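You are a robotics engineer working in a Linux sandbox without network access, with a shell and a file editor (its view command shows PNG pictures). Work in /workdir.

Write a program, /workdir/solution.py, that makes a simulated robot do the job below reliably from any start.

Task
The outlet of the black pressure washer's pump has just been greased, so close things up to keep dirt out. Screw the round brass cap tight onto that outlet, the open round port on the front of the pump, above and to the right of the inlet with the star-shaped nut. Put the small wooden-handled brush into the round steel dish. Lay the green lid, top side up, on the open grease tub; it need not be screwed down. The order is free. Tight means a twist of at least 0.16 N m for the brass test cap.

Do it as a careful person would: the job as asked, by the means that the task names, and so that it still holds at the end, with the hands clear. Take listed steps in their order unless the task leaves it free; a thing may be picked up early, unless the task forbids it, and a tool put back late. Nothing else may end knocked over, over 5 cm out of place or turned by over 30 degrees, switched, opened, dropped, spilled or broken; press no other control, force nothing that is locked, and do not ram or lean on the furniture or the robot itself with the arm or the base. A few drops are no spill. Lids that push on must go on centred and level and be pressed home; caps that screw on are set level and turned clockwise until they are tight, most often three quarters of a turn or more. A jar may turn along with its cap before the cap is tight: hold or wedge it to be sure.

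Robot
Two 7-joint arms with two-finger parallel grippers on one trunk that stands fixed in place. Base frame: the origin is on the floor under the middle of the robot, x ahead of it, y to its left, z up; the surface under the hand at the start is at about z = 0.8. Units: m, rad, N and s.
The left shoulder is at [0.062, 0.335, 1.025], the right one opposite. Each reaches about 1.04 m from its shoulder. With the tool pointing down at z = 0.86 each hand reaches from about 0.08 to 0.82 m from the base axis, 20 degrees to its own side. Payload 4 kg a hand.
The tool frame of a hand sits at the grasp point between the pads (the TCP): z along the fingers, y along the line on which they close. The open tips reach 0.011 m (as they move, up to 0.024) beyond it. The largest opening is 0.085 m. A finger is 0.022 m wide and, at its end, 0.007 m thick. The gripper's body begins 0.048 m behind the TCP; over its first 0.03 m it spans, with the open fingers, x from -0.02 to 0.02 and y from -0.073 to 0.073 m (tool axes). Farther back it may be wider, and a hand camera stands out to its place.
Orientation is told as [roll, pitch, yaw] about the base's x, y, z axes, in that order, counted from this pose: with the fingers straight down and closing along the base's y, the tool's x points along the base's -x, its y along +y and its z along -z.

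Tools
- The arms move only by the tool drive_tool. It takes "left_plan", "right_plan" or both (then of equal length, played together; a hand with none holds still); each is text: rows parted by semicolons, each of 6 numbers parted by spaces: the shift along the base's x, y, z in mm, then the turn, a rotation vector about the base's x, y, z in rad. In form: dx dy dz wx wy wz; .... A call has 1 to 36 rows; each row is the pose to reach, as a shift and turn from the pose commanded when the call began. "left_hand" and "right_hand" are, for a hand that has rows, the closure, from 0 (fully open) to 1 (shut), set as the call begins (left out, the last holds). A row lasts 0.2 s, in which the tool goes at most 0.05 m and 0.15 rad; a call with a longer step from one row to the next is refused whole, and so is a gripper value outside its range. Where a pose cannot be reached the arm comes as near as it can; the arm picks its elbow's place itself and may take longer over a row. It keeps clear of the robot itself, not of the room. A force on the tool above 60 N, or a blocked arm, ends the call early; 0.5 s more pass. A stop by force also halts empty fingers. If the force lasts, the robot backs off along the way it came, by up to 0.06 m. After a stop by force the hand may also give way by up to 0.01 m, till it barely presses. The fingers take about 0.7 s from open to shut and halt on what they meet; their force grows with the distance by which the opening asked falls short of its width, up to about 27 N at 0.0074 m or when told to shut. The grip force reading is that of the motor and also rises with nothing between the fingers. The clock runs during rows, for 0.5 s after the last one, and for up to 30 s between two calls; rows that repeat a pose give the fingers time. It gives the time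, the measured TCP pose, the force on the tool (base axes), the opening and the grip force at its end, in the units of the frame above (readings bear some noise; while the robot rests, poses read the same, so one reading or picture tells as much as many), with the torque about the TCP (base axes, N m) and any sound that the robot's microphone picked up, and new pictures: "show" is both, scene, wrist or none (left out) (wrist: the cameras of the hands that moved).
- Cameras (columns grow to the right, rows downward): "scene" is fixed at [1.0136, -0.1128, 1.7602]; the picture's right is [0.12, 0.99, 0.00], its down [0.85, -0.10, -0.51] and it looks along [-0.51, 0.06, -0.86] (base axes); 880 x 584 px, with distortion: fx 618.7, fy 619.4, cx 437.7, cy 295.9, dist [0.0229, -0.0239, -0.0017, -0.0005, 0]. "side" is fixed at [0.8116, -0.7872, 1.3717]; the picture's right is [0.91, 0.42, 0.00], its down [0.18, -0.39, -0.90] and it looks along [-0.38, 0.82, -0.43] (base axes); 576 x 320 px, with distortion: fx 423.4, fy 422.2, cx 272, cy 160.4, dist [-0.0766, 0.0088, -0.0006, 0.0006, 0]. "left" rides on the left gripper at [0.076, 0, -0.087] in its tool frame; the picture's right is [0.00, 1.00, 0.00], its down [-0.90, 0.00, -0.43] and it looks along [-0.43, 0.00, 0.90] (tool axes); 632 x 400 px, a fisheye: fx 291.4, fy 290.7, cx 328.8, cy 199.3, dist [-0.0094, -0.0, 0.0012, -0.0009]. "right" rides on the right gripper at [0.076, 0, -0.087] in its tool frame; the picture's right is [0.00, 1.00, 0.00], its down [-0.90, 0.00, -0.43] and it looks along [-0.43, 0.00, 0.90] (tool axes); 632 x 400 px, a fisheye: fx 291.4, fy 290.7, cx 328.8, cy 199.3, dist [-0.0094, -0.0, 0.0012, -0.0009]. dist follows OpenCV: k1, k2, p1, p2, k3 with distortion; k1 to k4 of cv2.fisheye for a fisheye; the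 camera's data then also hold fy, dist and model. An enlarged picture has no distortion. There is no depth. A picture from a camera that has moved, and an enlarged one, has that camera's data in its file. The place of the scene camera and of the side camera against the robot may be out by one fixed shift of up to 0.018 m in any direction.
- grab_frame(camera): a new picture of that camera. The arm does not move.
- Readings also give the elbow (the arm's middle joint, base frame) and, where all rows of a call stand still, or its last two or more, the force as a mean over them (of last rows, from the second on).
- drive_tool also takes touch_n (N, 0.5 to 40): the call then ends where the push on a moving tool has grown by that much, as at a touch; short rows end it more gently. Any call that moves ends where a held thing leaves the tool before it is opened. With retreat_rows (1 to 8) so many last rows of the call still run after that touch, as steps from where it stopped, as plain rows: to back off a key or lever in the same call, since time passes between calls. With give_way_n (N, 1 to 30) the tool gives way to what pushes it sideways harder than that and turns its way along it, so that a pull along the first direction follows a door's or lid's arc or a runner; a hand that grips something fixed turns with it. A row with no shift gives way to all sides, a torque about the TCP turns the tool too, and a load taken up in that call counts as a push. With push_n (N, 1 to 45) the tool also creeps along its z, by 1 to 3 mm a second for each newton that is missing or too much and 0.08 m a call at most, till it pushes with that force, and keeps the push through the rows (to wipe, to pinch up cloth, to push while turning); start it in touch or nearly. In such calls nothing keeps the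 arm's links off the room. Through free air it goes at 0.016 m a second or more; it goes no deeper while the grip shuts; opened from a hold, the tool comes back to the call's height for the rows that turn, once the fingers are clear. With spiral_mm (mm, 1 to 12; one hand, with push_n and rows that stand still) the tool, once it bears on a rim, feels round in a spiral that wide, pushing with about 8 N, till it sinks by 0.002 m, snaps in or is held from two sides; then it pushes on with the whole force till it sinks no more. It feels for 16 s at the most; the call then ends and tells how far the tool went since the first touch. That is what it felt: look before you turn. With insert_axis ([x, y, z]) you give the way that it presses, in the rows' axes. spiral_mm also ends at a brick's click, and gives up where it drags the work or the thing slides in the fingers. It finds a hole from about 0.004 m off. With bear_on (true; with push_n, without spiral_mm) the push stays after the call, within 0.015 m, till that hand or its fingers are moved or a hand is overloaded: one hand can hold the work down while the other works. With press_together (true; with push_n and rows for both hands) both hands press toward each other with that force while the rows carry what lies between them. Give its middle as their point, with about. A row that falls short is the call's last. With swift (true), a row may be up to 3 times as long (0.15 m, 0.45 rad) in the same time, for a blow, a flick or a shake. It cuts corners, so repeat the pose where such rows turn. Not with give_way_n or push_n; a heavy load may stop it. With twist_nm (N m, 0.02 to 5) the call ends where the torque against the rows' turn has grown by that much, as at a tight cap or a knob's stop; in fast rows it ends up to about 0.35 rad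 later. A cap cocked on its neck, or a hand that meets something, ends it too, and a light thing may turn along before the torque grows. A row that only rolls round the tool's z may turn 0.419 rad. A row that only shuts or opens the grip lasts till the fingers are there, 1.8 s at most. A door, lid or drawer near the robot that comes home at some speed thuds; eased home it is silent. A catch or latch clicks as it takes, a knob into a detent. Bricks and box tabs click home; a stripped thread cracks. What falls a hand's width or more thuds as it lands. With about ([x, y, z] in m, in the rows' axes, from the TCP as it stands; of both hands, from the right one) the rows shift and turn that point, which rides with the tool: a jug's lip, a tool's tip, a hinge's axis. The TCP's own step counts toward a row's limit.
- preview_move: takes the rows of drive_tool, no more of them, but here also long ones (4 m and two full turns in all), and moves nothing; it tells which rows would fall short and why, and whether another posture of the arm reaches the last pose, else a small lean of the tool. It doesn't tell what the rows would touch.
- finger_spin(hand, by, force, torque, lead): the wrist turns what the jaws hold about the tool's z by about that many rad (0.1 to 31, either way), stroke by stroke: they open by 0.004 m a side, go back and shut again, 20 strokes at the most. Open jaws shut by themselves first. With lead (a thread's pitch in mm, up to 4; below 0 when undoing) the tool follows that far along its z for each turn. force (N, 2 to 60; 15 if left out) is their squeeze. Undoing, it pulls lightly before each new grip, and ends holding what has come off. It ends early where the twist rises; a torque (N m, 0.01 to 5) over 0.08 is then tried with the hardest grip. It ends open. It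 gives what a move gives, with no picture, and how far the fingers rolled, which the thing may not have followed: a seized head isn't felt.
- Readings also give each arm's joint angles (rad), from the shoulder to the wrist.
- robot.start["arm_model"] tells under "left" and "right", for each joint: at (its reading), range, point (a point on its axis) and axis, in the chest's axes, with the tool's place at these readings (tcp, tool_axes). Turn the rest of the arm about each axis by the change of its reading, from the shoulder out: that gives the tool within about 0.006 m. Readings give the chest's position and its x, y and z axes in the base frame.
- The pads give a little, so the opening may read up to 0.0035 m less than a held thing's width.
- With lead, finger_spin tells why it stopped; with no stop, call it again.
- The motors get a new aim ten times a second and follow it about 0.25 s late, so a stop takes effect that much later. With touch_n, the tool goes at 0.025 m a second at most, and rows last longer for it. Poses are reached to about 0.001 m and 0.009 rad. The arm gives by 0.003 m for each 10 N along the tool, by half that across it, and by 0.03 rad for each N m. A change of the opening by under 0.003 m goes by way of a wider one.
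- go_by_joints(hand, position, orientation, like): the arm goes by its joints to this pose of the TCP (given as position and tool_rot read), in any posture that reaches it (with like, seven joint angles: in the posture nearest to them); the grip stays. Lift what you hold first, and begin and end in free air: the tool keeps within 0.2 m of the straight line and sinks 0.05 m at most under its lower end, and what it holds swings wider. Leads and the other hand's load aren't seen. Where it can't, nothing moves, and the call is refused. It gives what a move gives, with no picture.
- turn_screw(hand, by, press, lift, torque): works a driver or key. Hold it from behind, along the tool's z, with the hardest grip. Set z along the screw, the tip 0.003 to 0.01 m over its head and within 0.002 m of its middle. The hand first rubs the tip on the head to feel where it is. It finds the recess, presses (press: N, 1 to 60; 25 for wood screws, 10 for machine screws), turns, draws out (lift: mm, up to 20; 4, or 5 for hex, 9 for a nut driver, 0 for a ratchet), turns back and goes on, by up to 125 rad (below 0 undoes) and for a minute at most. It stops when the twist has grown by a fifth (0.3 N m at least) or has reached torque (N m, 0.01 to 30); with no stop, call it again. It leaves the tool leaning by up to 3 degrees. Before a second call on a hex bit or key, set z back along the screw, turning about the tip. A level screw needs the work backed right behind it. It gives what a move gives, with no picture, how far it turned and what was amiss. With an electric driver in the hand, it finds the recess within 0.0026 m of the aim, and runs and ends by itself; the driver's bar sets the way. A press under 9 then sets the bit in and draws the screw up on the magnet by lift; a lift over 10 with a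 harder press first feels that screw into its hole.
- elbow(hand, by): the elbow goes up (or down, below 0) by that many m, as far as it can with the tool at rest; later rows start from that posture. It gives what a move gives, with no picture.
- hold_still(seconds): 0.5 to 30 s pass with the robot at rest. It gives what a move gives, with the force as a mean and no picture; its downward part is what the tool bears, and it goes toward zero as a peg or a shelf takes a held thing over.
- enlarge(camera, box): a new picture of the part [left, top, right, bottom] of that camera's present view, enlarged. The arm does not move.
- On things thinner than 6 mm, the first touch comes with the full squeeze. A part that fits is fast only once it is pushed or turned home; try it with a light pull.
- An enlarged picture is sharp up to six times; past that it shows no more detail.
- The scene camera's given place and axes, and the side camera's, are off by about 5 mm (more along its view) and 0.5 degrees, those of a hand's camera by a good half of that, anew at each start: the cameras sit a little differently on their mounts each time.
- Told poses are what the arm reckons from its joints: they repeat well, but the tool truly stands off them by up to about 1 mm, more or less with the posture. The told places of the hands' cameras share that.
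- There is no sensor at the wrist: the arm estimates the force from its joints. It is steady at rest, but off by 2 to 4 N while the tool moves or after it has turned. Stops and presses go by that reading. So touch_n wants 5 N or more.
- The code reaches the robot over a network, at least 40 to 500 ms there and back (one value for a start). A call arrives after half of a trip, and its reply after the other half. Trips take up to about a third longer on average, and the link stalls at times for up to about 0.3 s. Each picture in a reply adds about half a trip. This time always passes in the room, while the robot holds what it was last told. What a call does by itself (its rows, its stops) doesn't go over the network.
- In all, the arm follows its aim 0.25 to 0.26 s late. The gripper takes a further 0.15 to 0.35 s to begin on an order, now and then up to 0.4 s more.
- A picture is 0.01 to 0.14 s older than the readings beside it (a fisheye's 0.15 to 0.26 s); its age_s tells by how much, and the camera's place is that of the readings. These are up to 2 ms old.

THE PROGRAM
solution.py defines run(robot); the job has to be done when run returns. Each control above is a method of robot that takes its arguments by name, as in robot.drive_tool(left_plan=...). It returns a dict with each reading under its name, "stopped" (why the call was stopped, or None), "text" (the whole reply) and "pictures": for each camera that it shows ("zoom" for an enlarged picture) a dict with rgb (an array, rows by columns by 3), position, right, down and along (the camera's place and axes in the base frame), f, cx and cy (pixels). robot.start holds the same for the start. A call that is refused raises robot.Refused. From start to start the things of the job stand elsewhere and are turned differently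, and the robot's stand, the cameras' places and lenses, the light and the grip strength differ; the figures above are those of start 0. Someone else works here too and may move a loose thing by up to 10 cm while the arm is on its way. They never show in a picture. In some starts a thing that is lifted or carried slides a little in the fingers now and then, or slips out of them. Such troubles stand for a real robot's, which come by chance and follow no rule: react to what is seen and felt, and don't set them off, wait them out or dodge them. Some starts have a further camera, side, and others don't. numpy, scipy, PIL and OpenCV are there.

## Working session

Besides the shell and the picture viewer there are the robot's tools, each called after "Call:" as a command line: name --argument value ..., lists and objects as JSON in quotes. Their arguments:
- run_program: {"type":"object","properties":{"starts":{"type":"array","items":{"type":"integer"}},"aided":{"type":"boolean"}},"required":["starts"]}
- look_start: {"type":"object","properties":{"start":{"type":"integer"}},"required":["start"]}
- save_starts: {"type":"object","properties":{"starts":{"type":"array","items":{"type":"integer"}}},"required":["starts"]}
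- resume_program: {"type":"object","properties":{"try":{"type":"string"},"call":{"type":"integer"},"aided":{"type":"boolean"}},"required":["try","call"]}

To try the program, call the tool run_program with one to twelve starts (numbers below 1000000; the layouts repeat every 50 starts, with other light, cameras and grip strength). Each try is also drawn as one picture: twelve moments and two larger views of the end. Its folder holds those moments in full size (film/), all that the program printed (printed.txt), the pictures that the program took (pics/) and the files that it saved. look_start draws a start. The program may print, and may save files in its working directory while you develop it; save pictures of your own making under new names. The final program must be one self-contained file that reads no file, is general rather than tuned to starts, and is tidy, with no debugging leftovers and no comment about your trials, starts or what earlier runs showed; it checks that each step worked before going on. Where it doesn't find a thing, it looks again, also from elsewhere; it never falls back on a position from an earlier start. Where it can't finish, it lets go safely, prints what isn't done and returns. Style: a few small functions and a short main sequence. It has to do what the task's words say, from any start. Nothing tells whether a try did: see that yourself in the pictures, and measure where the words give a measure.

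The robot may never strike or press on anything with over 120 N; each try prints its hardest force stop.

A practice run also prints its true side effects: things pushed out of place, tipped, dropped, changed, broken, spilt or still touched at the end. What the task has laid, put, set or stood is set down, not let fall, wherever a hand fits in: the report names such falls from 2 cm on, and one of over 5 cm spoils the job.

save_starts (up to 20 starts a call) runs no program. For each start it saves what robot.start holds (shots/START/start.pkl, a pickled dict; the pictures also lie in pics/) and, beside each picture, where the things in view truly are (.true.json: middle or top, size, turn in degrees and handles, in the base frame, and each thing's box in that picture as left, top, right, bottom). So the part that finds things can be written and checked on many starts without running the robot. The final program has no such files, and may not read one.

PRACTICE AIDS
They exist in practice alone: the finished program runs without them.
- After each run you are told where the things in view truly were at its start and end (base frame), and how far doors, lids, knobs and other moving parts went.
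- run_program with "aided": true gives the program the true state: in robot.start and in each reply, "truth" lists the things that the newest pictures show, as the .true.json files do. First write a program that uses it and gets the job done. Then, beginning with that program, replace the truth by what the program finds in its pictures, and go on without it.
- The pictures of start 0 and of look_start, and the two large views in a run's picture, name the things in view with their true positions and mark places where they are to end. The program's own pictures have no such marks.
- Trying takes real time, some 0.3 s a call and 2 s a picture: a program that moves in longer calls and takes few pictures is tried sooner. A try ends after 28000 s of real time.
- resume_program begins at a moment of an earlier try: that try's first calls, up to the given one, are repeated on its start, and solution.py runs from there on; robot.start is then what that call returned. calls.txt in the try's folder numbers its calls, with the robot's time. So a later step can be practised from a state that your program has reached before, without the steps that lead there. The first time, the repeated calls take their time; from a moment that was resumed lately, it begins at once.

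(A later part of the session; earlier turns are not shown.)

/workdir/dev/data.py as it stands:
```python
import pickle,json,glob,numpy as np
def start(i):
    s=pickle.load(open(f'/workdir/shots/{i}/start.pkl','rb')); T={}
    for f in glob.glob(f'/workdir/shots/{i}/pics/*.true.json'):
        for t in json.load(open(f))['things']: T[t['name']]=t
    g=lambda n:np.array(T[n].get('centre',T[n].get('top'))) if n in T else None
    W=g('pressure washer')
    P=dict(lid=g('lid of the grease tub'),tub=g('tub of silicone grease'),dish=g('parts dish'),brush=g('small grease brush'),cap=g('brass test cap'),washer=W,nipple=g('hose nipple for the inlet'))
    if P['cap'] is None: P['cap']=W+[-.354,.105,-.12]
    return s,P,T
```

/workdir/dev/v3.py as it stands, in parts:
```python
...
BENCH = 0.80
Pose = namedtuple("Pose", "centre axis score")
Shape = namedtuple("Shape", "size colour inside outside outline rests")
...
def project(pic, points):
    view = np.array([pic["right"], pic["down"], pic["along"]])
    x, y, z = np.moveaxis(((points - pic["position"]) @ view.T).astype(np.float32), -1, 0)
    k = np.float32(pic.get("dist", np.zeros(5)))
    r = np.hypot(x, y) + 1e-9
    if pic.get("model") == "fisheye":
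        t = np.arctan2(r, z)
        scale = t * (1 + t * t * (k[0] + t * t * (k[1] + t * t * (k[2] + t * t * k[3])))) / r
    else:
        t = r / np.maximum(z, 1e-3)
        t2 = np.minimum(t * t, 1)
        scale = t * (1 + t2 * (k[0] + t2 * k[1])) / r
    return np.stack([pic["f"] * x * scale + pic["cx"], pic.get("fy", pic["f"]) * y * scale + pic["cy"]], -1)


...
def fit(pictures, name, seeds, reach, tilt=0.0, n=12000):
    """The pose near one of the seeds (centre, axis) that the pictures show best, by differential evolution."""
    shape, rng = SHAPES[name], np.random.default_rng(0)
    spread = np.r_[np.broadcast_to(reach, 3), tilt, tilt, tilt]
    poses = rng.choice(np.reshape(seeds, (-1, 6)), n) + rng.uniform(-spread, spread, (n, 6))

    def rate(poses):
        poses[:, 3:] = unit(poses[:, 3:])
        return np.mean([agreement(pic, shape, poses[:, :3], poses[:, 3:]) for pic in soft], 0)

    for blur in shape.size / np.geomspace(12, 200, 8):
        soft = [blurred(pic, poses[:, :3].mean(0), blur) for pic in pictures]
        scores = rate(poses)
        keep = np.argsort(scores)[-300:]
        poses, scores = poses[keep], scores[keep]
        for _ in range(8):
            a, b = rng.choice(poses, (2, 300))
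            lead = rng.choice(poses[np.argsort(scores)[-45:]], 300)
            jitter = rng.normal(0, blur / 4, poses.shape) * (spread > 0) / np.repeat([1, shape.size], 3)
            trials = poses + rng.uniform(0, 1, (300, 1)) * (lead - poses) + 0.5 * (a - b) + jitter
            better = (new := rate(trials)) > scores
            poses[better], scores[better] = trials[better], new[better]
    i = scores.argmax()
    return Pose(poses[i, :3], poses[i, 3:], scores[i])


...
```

View /workdir/view/a.png

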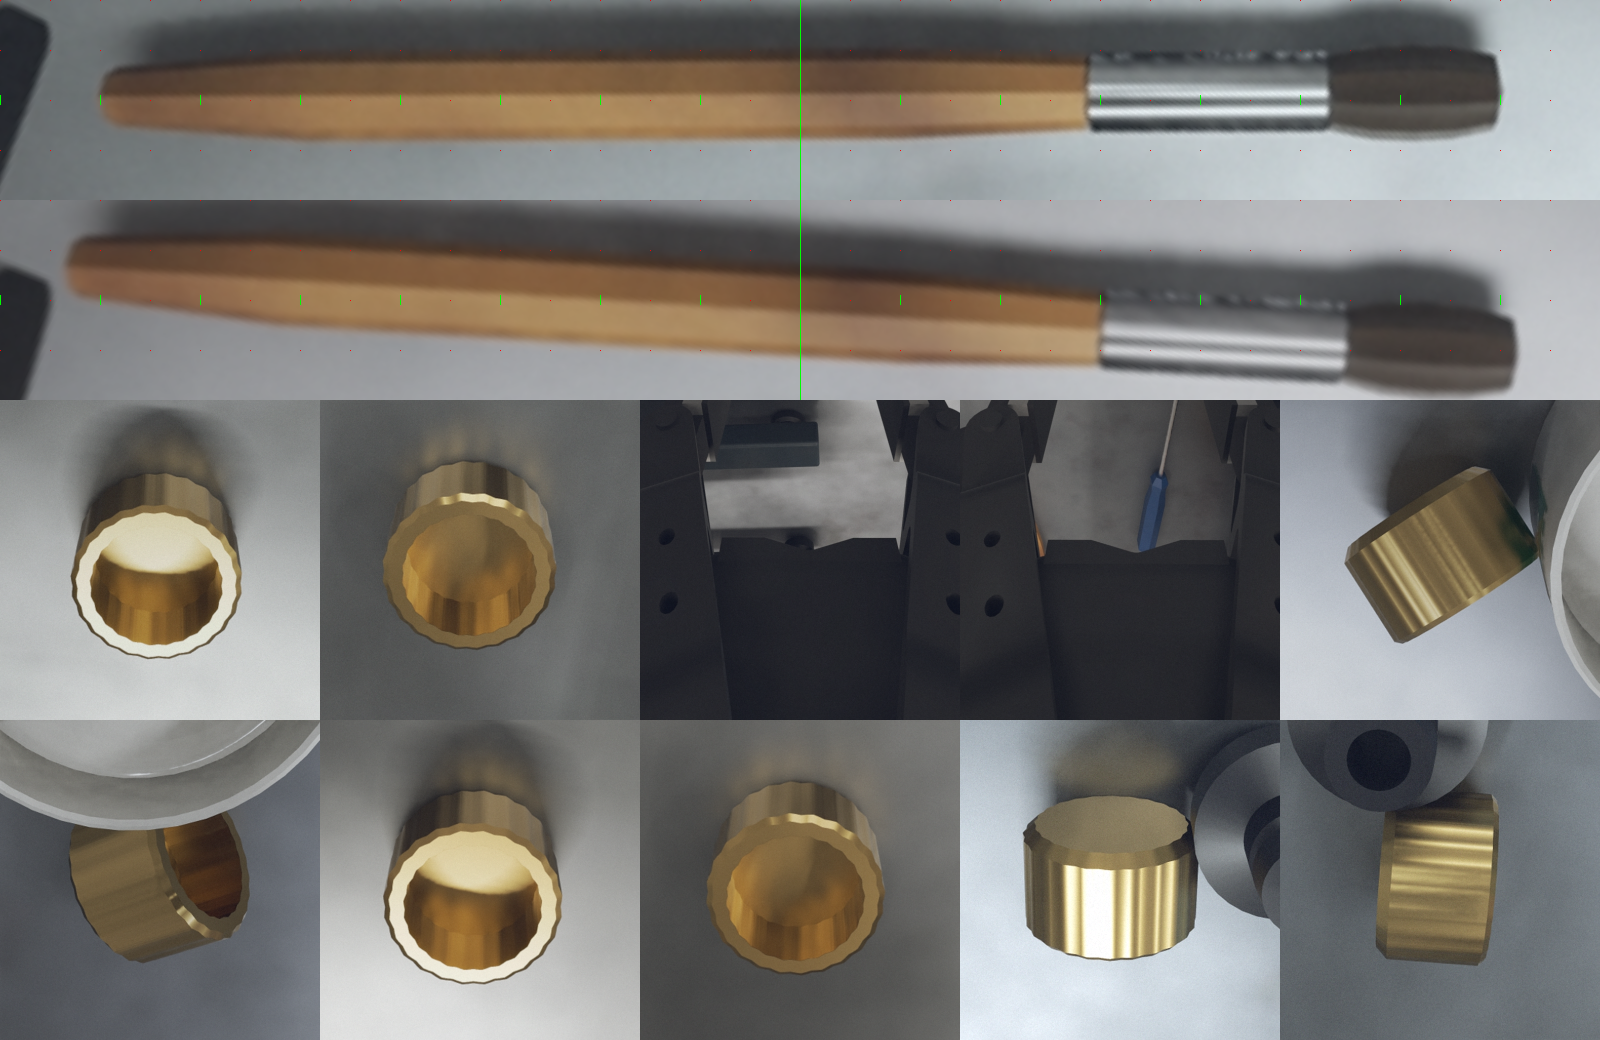

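```bash
cd /workdir/dev; python - <<'E'
import pickle,glob,numpy as np
from data import *
s,P,T=start(0)
for side in ('left','right'):
    m=s['arm_model'][side]
    print(side,{k:v for k,v in m.items() if k!='joints'} if isinstance(m,dict) else m)
    for j in m.get('joints',[]): print('  ',j)
print([ (k,v) for k,v in s.items() if 'allow' in k])
D=[]
for i in range(40):
    s,P,T=start(i); O=P['washer']+[-.074,.1235,.036]; lo=O[:2]+[-.022,-.325]; hi=O[:2]+[.16,.08]
    d=lambda p:np.linalg.norm(np.maximum(0,np.maximum(lo-p[:2],p[:2]-hi)))
    nip=O+[-.165,.231,0]
    f=lambda a,b:np.linalg.norm((a-b)[:2])
    D.append([d(P['lid']),d(P['tub']),d(P['dish']),f(P['lid'],P['tub']),f(P['lid'],nip),f(P['tub'],nip),f(P['tub'],P['dish']),f(P['cap'],P['dish']),f(P['cap'],P['lid']),f(P['brush'],P['dish']),-f(P['lid'],np.array([.062,.335,0])),-f(P['tub'],np.array([.062,.335,0]))])
D=np.array(D); print('lidW tubW dishW lid-tub lid-nip tub-nip tub-dish cap-dish cap-lid brush-dish'); print(D.min(0).round(3),D.argmin(0))
E
grep -l preview /workdir/runs/*/calls.txt; grep -h -A6 -i "preview" /workdir/runs/00*/printed.txt | head -30; grep -n preview e*.py | head
```

```text
left {'at': [0.40806, 0.05952, -0.1508, 1.29957, 0.00925, 1.78285, 2.58501], 'range': [[-3.05433, 3.05433], [-2.19911, 2.19911], [-3.05433, 3.05433], [0.03491, 2.53073], [-3.05433, 3.05433], [-2.04204, 2.04204], [-3.05433, 3.05433]], 'point': [[0.06, 0.33, -0.1284], [0.0621, 0.3349, 0.0], [0.0762, 0.3358, 0.21], [0.0843, 0.3254, 0.4201], [0.2539, 0.2124, 0.4641], [0.3417, 0.1575, 0.4864], [0.3416, 0.1573, 0.319]], 'axis': [[0.0, 0.0, -1.0], [0.3969, 0.9179, 0.0], [0.0546, -0.0236, 0.9982], [0.5301, 0.8479, -0.0089], [0.8299, -0.5166, 0.2108], [0.5285, 0.849, 0.0], [0.0004, -0.0002, -1.0]], 'slides': [False, False, False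, False, False, False, False], 'tcp': [0.3417, 0.1573, 0.1769], 'tool_axes': [[-1.0, 0.0001, -0.0004], [0.0001, 1.0, -0.0002], [0.0004, -0.0002, -1.0]]}
right {'at': [0.52814, 0.01641, 0.01623, 1.3439, 0.00035, 1.78076, 2.62916], 'range': [[-3.05433, 3.05433], [-2.19911, 2.19911], [-3.05433, 3.05433], [0.03491, 2.53073], [-3.05433, 3.05433], [-2.04204, 2.04204], [-3.05433, 3.05433]], 'point': [[0.06, -0.33, -0.1284], [0.0627, -0.3346, 0.0], [0.0689, -0.3384, 0.2104], [0.0687, -0.3311, 0.4207], [0.2433, -0.2257, 0.4643], [0.3335, -0.1748, 0.4864], [0.3336, -0.1747, 0.319]], 'axis': [[0.0, 0.0, 1.0], [-0.5039, 0.8638, 0.0], [-0.0141, -0.0082, -0.9999], [-0.4898, 0.8718, -0.0003], [-0.8525, -0.4791, -0.209], [-0.4898, 0.8719, -0.0007], [-0.0008, 0.0003, 1.0]], 'slides': [False, False, False, False, False, False, False], 'tcp': [0.3337, -0.1748, 0.1769], 'tool_axes': [[-1.0, 0.0007, -0.0008], [0.0007, 1.0, -0.0003], [0.0008, -0.0003, -1.0]]}
[]
lidW tubW dishW lid-tub lid-nip tub-nip tub-dish cap-dish cap-lid brush-dish
[ 0.12   0.058  0.205  0.145  0.107  0.075  0.159  0.118  0.08   0.115
 -0.682 -0.676] [32 33 32 22  7 31  8 35 34 35 32 37]
```

```bash
cd /workdir/dev; cat > p1_vision.py <<'E'
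"""Lay the lid on the grease tub, put the brush into the dish and screw the cap onto the pump's outlet.

Things are found by matching models of their outlines and colours to the pictures. Each chore begins by
looking whether it is done, and begins again when a thing has been moved or has slipped.
"""
from collections import namedtuple

import cv2
import numpy as np
from scipy import ndimage
from scipy.spatial.transform import Rotation

X, Y, Z = np.eye(3)
BENCH = 0.80
Pose = namedtuple("Pose", "centre axis score")


def unit(v):
    return v / (np.linalg.norm(v, axis=-1, keepdims=True) + 1e-12)


def distance(a, b):
    return np.linalg.norm(a - b)


# ---- Shapes: curves of 24 points, with z along the thing's axis and x toward the camera.

def arc(radius, height=0.0, span=np.pi):
    t = np.linspace(-span, span, 24) * 23 / 24
    return np.c_[radius * np.cos(t), radius * np.sin(t), np.full(24, height)]


def flanks(radius, start, end, end_radius=None):
    return [np.linspace([0, side * radius, start], [0, side * (end_radius or radius), end], 24) for side in (-1, 1)]


def leaning(height, degrees, ways):
    """Resting poses (height over the bench, axis) with the axis tilted in so many directions."""
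    tilt = np.radians(degrees)
    return [(height, np.array([np.sin(tilt) * np.cos(a), np.sin(tilt) * np.sin(a), np.cos(tilt)]))
            for a in np.arange(ways) * 2 * np.pi / ways]


# size: scale of its details; view: half the width of a close-up; inside, outside: where its colour is and is not;
# outline: its edges; rests: how it can lie; underside: its edges seen from the other end, if it can turn over.
Shape = namedtuple("Shape", "size view colour inside outside outline rests underside", defaults=[None])
CAP_FLANKS = flanks(0.0149, -0.008, 0.007)
SHAPES = dict(
    lid=Shape(0.035, 0.08, "green", [arc(0.012, 0.0055), arc(0.028, 0.0055)], [arc(0.05)],
              [arc(0.0354, 0.0055), arc(0.0354, 0.0055), arc(0.036, -0.0055, 0.9)],
              [(0.0055, Z), (0.039, Z), *leaning(0.029, 45, 8)]),
    tub=Shape(0.033, 0.065, "pale", [arc(0.02, -0.005), arc(0.0322)], [], [arc(0.033), arc(0.0313)], [(0.04, Z)]),
    dish=Shape(0.05, 0.105, "grey", [arc(0.05, -0.03)], [], [arc(0.075), arc(0.0711), arc(0.0645, -0.03)],
               [(0.042, Z)]),
    cap=Shape(0.015, 0.05, "brass", [arc(0.015, 0, 1.1), arc(0.0145, 0.008, 1.5)], [arc(0.028)],
              [arc(0.0132, 0.0095), arc(0.0132, 0.0095), arc(0.0151, 0.0077), arc(0.0151, -0.0088, 1.2), *CAP_FLANKS],
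              [(0.0095, Z), (0.0095, -Z), *leaning(0.015, 90, 12)],
              [arc(0.0141, 0.0095), arc(0.0115, 0.0095), arc(0.0115, 0.0095), arc(0.0151, -0.0077, 1.2), *CAP_FLANKS]),
    brush=Shape(0.02, 0.095, "wood", flanks(0.001, -0.066, 0.026),
                [*flanks(0.01, -0.06, 0.03), *flanks(0.001, 0.031, 0.05)],
                [*flanks(0.0028, -0.068, -0.05, 0.0041), *flanks(0.0041, -0.05, -0.02), *flanks(0.0041, -0.02, 0.01),
                 *flanks(0.004, 0.01, 0.028, 0.0034), arc(0.0036, 0.0287, 1.0), arc(0.0036, 0.053, 1.0)],
                [*leaning(0.0045, 90, 40), *leaning(0.033, 90, 40)]),
    gauge=Shape(0.022, 0.06, "pale", [arc(0.009), arc(0.016)], [arc(0.0235)], [arc(0.0217)], [(0.232, -X)]),
    outlet=Shape(0.011, 0.028, "grey", [arc(0.01)], [],
                 [arc(0.011), arc(0.011), arc(0.0087), arc(0.0115, -0.001, 2.0), arc(0.0082, -0.0006)], []),
)
SEEN = 0.25  # least agreement of a close-up with a shape


# ---- Pictures

def project(pic, points):
    view = np.array([pic["right"], pic["down"], pic["along"]])
    x, y, z = np.moveaxis(((points - pic["position"]) @ view.T).astype(np.float32), -1, 0)
    k = np.float32(pic.get("dist", np.zeros(5)))
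    r = np.hypot(x, y) + 1e-9
    if pic.get("model") == "fisheye":
        t = np.arctan2(r, z)
        t2 = t * t
        scale = t * (1 + t2 * (k[0] + t2 * (k[1] + t2 * (k[2] + t2 * k[3])))) / r
    else:
        t = r / np.maximum(z, 1e-3)
        t2 = np.minimum(t * t, 1)
        scale = t * (1 + t2 * (k[0] + t2 * k[1])) / r
    return np.stack([pic["f"] * x * scale + pic["cx"], pic.get("fy", pic["f"]) * y * scale + pic["cy"]], -1)


def lookup(image, pixels):
    return cv2.remap(image, pixels.astype(np.float32), None, cv2.INTER_LINEAR)


def pixels_per_metre(pic, point):
    return pic["f"] / distance(point, pic["position"])


def white_point(rgb):
    rgb = rgb.reshape(-1, 3).astype(np.float32)
    grey = rgb[(rgb.min(1) > 40) & (rgb.max(1) < 250) & (rgb.max(1) < 1.3 * rgb.min(1))]
    return np.median(grey / grey.mean(1, keepdims=True), 0) if len(grey) else np.ones(3)


def analysed(pic, white):
    """The picture with its colour masks and its edges (strength up to 1, direction as a doubled angle)."""
    rgb = np.minimum(pic["rgb"] / white, 255 / white.max()).astype(np.float32)
    gy, gx = np.gradient(cv2.GaussianBlur(np.sqrt(rgb + 10), (0, 0), 1.0), axis=(0, 1))
    power = (gx * gx + gy * gy).sum(-1)
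    edges = np.dstack([(gx * gx - gy * gy).sum(-1), (2 * gx * gy).sum(-1)])
    r, g, b = np.moveaxis(cv2.GaussianBlur(rgb, (0, 0), 0.8), -1, 0)
    green, warm = np.minimum(g - r, 2.5 * (g - b)) / (g + 20), (r - b) / (r + b + 20)
    masks = dict(green=green > 0.06, brass=(warm > 0.12) & (g > 0.7 * r), wood=(warm > 0.12) & (g < 0.85 * r),
                 pale=(green < 0.06) & (abs(warm) < 0.15) & (g > 70), grey=(green < 0.06) & (abs(warm) < 0.2))
    return dict(pic, edges=edges / (power + 8 * np.median(power) + 0.003)[..., None],
                **{colour: mask.astype(np.float32) for colour, mask in masks.items()})


def blurred(pic, point, blur):
    return dict(pic, edges=cv2.GaussianBlur(pic["edges"], (0, 0), max(0.6, blur * pixels_per_metre(pic, point))))


def agreement(pic, shape, centres, axes):
    """How well a picture shows the shape's outline and colour at each of the poses, up to 1."""
    curves = np.concatenate([*shape.outline, *shape.inside, *shape.outside])
    sight = pic["position"] - centres
    if shape.underside:
        over = ((sight * axes).sum(-1) < 0)[:, None]
        curves = np.where(over[..., None], np.concatenate([*shape.underside, *shape.inside, *shape.outside]), curves)
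        axes = np.where(over, -axes, axes)
    side = unit(np.cross(axes, sight))
    frames = np.stack([np.cross(side, axes), side, np.broadcast_to(axes, side.shape)], 1)
    pixels = project(pic, centres[:, None] + curves @ frames)
    outline, inside, outside = np.split(pixels, 24 * np.cumsum([len(shape.outline), len(shape.inside)]), 1)
    dx, dy = unit(np.gradient(outline.reshape(-1, 24, 2), axis=1)).reshape(len(centres), -1, 2).transpose(2, 0, 1)
    edges = lookup(pic["edges"], outline)
    along = (edges[..., 0] * (dy * dy - dx * dx) - edges[..., 1] * 2 * dx * dy).mean(1)
    colour = lookup(pic[shape.colour], inside).mean(1)
    if shape.outside:
        colour *= 1 - lookup(pic[shape.colour], outside).mean(1)
    return along * (0.05 + 0.95 * colour)


def fit(pictures, name, seeds, reach, tilt=0.0):
    """The pose near one of the seeds (centre, axis) that the pictures show best, by differential evolution."""
    shape, rng = SHAPES[name], np.random.default_rng(0)
    spread = np.r_[np.broadcast_to(reach, 3), tilt, tilt, tilt]
    poses = rng.choice(np.reshape(seeds, (-1, 6)), 30000) + rng.uniform(-spread, spread, (30000, 6))

    def rate(poses):
        poses[:, 3:] = unit(poses[:, 3:])
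        return np.concatenate([np.mean([agreement(pic, shape, part[:, :3], part[:, 3:]) for pic in soft], 0)
                               for part in np.array_split(poses, 1 + len(poses) // 3000)])

    for blur in shape.size / np.geomspace(12, 200 if len(pictures) == 1 else 80, 8):
        soft = [blurred(pic, poses[:, :3].mean(0), blur) for pic in pictures]
        scores = rate(poses)
        keep = np.argsort(scores)[-300:]
        poses, scores = poses[keep], scores[keep]
        for _ in range(8):
            a, b = rng.choice(poses, (2, 300))
            lead = rng.choice(poses[np.argsort(scores)[-45:]], 300)
            jitter = rng.normal(0, blur / 4, poses.shape) * (spread > 0) / np.repeat([1, shape.size], 3)
            trials = poses + rng.uniform(0, 1, (300, 1)) * (lead - poses) + 0.5 * (a - b) + jitter
            better = (new := rate(trials)) > scores
            poses[better], scores[better] = trials[better], new[better]
    i = scores.argmax()
    return Pose(poses[i, :3], poses[i, 3:], scores[i])


def resting(name, place):
    """The ways in which a thing may lie at a place on the bench, as seeds for a fit."""
    return [(np.r_[place[:2], BENCH + height], axis) for height, axis in SHAPES[name].rests]


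def bench_grid(xs, ys, step):
    x, y = np.mgrid[xs[0]:xs[1]:step, ys[0]:ys[1]:step]
    return np.dstack([x, y, np.full_like(x, BENCH)])


def likely_places(pictures, name):
    """The three places on the bench where wide pictures show the thing best, the likeliest first."""
    shape = SHAPES[name]
    step = shape.size / 7
    cells = bench_grid((0.2, 1.0), (-0.7, 0.7), step)
    votes, views = 0, 0.5
    for pic in pictures:
        pic, best = blurred(pic, cells.mean((0, 1)), step / 2), np.zeros(cells.shape[:2])
        coloured = cv2.dilate(pic[shape.colour], np.ones((3, 3)))
        for height, axis in shape.rests:
            centres = cells + height * Z
            hits = np.argwhere(lookup(coloured, project(pic, centres)) > 0.5)
            for k in range(0, len(hits), 5000):
                i, j = hits[k:k + 5000].T
                best[i, j] = np.maximum(best[i, j], agreement(pic, shape, centres[i, j], axis))
        votes = votes + ndimage.maximum_filter(best, round(0.026 / step))
        views = views + lookup(np.ones_like(coloured), project(pic, cells))
    votes = ndimage.gaussian_filter(votes / views, 0.005 / step)
    for _ in range(3):
        place = cells[np.unravel_index(votes.argmax(), votes.shape)]
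        votes[np.linalg.norm(cells - place, axis=-1) < 0.05] = 0
        yield place


def clutter(pictures, points, own_colour=None):
    """For a table of points, 1 where every picture shows an edge nearby, other than those of the given colour."""
    found = []
    for pic in pictures:
        near = np.ones((1 + 2 * round(0.003 * pixels_per_metre(pic, points.mean((0, 1)))),) * 2)
        strong = np.float32(np.linalg.norm(pic["edges"], axis=-1) > 0.6)
        if own_colour:
            strong *= 1 - cv2.dilate(pic[own_colour], near)
        found.append(1 - lookup(1 - cv2.dilate(strong, near), project(pic, points)))
    return np.min(found, 0)
E
cat > p2_arm.py <<'E'


# ---- Arms

class Setback(Exception):
    """A step did not work out, so the chore has to begin again with a fresh look."""


# Balls (x, y, z, radius; tool frame) that enclose the knuckles, the camera, the hand and the wrist.
HULL = np.array([[0, 0.045, -0.03, 0.028], [0, -0.045, -0.03, 0.028], [0.076, 0, -0.095, 0.035],
                 [0, 0, -0.1, 0.045], [0, 0, -0.2, 0.05], [0, 0, -0.3, 0.07]])
# Boxes (least and greatest corner, from the outlet) that enclose the washer's body, its pump and its gauge.
WASHER = np.array([[[-0.022, -0.325, -0.17], [0.16, -0.03, 0.095]], [[0, -0.03, -0.17], [0.16, 0.05, 0.095]],
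                   [[0.04, 0.03, 0.02], [0.08, 0.08, 0.095]]])
GAUGE_TO_OUTLET = np.array([-0.051, -0.0535, -0.067])


def attitude(yaw, lean=0.0):
    """Tool axes: fingers down, turned by yaw, then leant about the closing line (above 0: camera side up)."""
    return Rotation.from_euler("ZY", [yaw, lean]).as_matrix() @ np.diag([-1.0, 1.0, -1.0])


class Arm:
    """One arm with its camera. p and R are the tool's place and axes; load is the name of what it holds."""

    def __init__(self, robot, side):
        self.robot, self.side, self.sign = robot, side, 1 if side == "left" else -1
        self.shoulder = np.add(robot.start["chest position"], robot.start["arm_model"][side]["point"][1])
        self.home = np.array([0.42, 0.44 * self.sign, 1.15])
        self.read(robot.start)
        pic = robot.start["pictures"][side]
        self.lens = dict(pic, position=(pic["position"] - self.p) @ self.R,
                         **{key: pic[key] @ self.R for key in ("right", "down", "along")})
        self.white = white_point(pic["rgb"])
        self.camera_shift = np.zeros(3)
        self.washer = self.load = self.load_width = None

    def read(self, reply):
        self.p = np.array(reply[f"{self.side}_position"])
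        self.R = Rotation.from_euler("xyz", reply[f"{self.side}_tool_rot"]).as_matrix() @ attitude(0)
        self.width, self.squeeze = reply[f"{self.side}_gripper_width"], reply[f"{self.side}_grip_force"]
        return reply.get("stopped")

    def bearing(self, p):
        return np.arctan2(p[1] - self.shoulder[1], p[0] - self.shoulder[0])

    def twist(self, p, R):
        """How far the wrist has to turn from its stop, where the camera is on the shoulder's side of the hand."""
        return self.sign * (np.arctan2(-R[0, 1], R[1, 1]) - self.bearing(p)) % (2 * np.pi)

    def clearance(self, p, R):
        if self.washer is None:
            return np.inf
        balls = (p + HULL[:, :3] @ R.T)[:, None]
        gaps = np.linalg.norm(balls - np.clip(balls, self.washer[:, 0], self.washer[:, 1]), axis=-1)
        return (gaps.min(1) - HULL[:, 3]).min()

    def strain(self, p, R):
        """The cost of a tool pose; infinite if it is out of reach or touches the washer."""
        twist, gap = self.twist(p, R), self.clearance(p, R)
        if gap < 0 or not 0.35 < twist < 4.5 or not 0.27 < distance(p - 0.31 * R[:, 2], self.shoulder) < 0.72:
            return np.inf
        return 0.04 * (twist - 1.8) ** 2 + 2 * (1 + R[2, 2]) + 30 * max(0.0, 0.035 - gap)

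    def way(self, p, R):
        """The shift and the turn to a pose; the turn goes the way round that keeps the wrist off its stop."""
        turn = Rotation.from_matrix(R @ self.R.T).as_rotvec()
        swing = self.sign * (self.twist(p, R) - self.twist(self.p, self.R)) + self.bearing(p) - self.bearing(self.p)
        if abs(turn[2]) > 1.5 and swing * turn[2] < 0:
            turn -= 2 * np.pi * unit(turn)
        return p - self.p, turn

    def drive(self, shift=0 * Z, turn=0 * Z, step=0.03, closure=None, **options):
        """Shift and turn evenly, then settle. Gives the reason if the move was stopped."""
        n = min(34, 1 + int(max(np.linalg.norm(shift) / step, np.linalg.norm(turn) / 0.13)))
        rows = np.outer(np.minimum(np.arange(1, n + 3) / n, 1), np.r_[1000 * shift, turn])
        options[f"{self.side}_plan"] = "; ".join(" ".join(f"{v:.4f}" for v in row) for row in rows)
        if closure is not None:
            options[f"{self.side}_hand"] = closure
        stopped = self.read(self.robot.drive_tool(**options))
        if self.load and (self.width < self.load_width / 2 or self.squeeze < 4 or "left the tool" in str(stopped)):
            name, self.load = self.load, None
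            raise Setback(f"the {name} slipped out of the fingers")
        return stopped

    def move(self, p, R=None, **options):
        """Go straight to a pose through free air."""
        R = self.R if R is None else R
        stopped = self.drive(*self.way(p, R), **options)
        if stopped or distance(self.p, p) > 0.006 or distance(self.R, R) > 0.08:
            raise Setback(f"the {self.side} hand did not get to {p.round(3)}: {stopped or 'out of reach'}")

    def travel(self, p, R, **options):
        """Go to a pose, drawing back from the washer where the straight way would pass too close to it."""
        shift, turn = self.way(p, R)
        gaps = [self.clearance(self.p + t * shift, Rotation.from_rotvec(t * turn).as_matrix() @ self.R)
                for t in np.linspace(0, 1, 30)]
        if min(gaps) < min(0.03, gaps[0], gaps[-1]) - 0.005:
            clear = [self.washer[0, 0, 0] - 0.14, np.inf, np.inf]
            self.move(np.minimum(self.p, clear))
            self.move(np.minimum(p, clear), R)
        self.move(p, R, **options)

    def feel(self, p, force=6):
        """Go slowly toward p. True if something was touched on the way."""
        return bool(self.drive(p - self.p, step=0.002, touch_n=force))

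    def set_fingers(self, closure):
        for _ in range(2):
            self.drive(closure=closure)

    def park(self):
        """Go up and aside, into a posture with room on all joints."""
        yaw = 0.9 * self.sign
        if distance(self.p, self.home) < 0.01:
            return
        if self.p[2] < 1.12:
            self.travel(self.home - 0.01 * Z, attitude(self.bearing(self.home) + 0.7 * self.sign))
        self.read(self.robot.go_by_joints(hand=self.side, position=self.home.tolist(), orientation=[0, 0, yaw],
                                          like=[0, 0.3, 0, 1.3, 0, 1.55, 2.5]))
        self.drive(closure=0)

    def look(self, point=None, half=None):
        """The camera's whole picture, or a close-up of what lies within half of a point."""
        if point is None:
            pic = self.robot.grab_frame(camera=self.side)["pictures"][self.side]
        else:
            local = (point - self.p) @ self.R + self.camera_shift
            middle, radius = project(self.lens, local), half * pixels_per_metre(self.lens, local)
            box = np.clip([middle - radius, middle + radius], 0, self.lens["rgb"].shape[1::-1])
            pic = self.robot.enlarge(camera=self.side, box=box.astype(int).ravel().tolist())["pictures"]["zoom"]
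        return analysed(dict(pic, position=pic["position"] - self.R @ self.camera_shift), self.white)
E
cat > p3_job.py <<'E'


# ---- Finding things

YAWS = np.arange(24) * np.pi / 12
LEANS = (0.0, -0.44, 0.5)
# Places of the left and of the right hand to look from, each with the lean of the hand.
LOOKOUTS = [([0.42, 0.25, 1.05], [0.42, -0.1, 1.05], 0.0), ([0.45, 0.4, 1.0], [0.45, -0.2, 1.0], -0.5)]


def easiest(arm, poses, extra=lambda p, R: 0.0):
    """Of some tool poses (p, R), the one of least cost."""
    costs = [cost if np.isinf(cost := arm.strain(*pose)) else cost + extra(*pose) for pose in poses]
    if np.isinf(min(costs)):
        raise Setback(f"the {arm.side} hand has no room at {poses[0][0].round(2)}")
    return poses[np.argmin(costs)]


def close_ups(arm, name, point, count):
    """Pictures of a point on the bench from different sides, each with the tool's axes."""
    half, taken = SHAPES[name].view, []
    attitudes = [attitude(yaw, lean) for yaw in YAWS for lean in LEANS]
    poses = [(point - R[:, 2] * max(half - 0.01, BENCH + 0.1 - point[2]), R) for R in attitudes]
    for _ in range(count):
        arm.travel(*easiest(arm, poses, lambda p, R: sum(max(0, R[:, 0] @ old[:, 0] - 0.1) for _, old in taken)),
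                   closure=0)
        taken.append((arm.look(point, half), arm.R))
    return taken


class Workshop:
    """The arms, and what has been seen so far."""

    def __init__(self, robot):
        self.robot = robot
        self.arms = self.left, self.right = Arm(robot, "left"), Arm(robot, "right")
        self.whites = {name: white_point(pic["rgb"]) for name, pic in robot.start["pictures"].items()}
        self.overview = [analysed(pic, self.whites[name]) for name, pic in robot.start["pictures"].items()]
        self.seen, self.pictures, self.calibrated, self.tight = {}, [], set(), False
        self.rng = np.random.default_rng(0)

    def use(self, arm):
        (self.left if arm is self.right else self.right).park()
        return arm

    def overviews(self):
        """Sets of wide pictures: the latest one, a fresh one, and then with views from elsewhere added."""
        if self.overview:
            yield self.overview
        for arm in self.arms:
            arm.park()
        fixed = [analysed(self.robot.grab_frame(camera=name)["pictures"][name], white)
                 for name, white in self.whites.items() if name not in ("left", "right")]
        self.overview = fixed + [arm.look() for arm in self.arms]
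        yield self.overview
        for *places, lean in LOOKOUTS:
            pictures = list(fixed)
            for arm, place in zip(self.arms, np.array(places)):
                self.use(arm).travel(place, attitude(arm.bearing(place) + 0.6 * arm.sign, lean))
                pictures.append(arm.look())
            yield pictures

    def inspect(self, arm, name, place):
        """Measure a thing closely at a place. The first time, this also tells where the arm's camera truly sits."""
        seeds = resting(name, place)
        views = close_ups(self.use(arm), name, seeds[0][0], 2 if arm in self.calibrated else 3)
        if arm not in self.calibrated and name in ("lid", "dish"):
            fits = [fit([pic], name, seeds[:1], [0.035, 0.035, 0.012]) for pic, _ in views]
            model = np.vstack([np.c_[R, X, Y] for _, R in views])
            found = np.concatenate([pose.centre - seeds[0][0] for pose in fits])
            solution = np.linalg.lstsq(model, found, rcond=None)[0]
            if min(pose.score for pose in fits) < SEEN or abs(model @ solution - found).max() > 0.003:
                return None
            arm.camera_shift = solution[:3]
            self.calibrated.add(arm)
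            views = [(dict(pic, position=pic["position"] - R @ arm.camera_shift), R) for pic, R in views]
        self.pictures = [pic for pic, _ in views]
        pose = fit(self.pictures, name, seeds, [0.025, 0.025, 0.008], 0.2 * (len(seeds) > 1))
        return pose if pose.score > SEEN else None

    def guesses(self, name):
        if name in self.seen:
            yield self.seen[name].centre
        for pictures in self.overviews():
            yield from list(likely_places(pictures, name))[:1 if len(self.calibrated) < 2 and pictures else 3]

    def find(self, name, arm):
        """A thing's pose, and the arm that measured it: the given one, unless the thing is too far for it."""
        for place in self.guesses(name):
            near = min(self.arms, key=lambda a: distance(a.shoulder[:2], place[:2]) - 0.68 * (a is arm))
            near = arm if distance(arm.shoulder[:2], place[:2]) < 0.7 else min(
                self.arms, key=lambda a: distance(a.shoulder, place))
            try:
                pose = self.inspect(near, name, place)
            except Setback:
                continue
            if pose:
                self.seen[name] = pose
                return pose, near
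            self.overview = None
        raise Setback(f"the {name} was not found")
E
```

```text
(no output)
```

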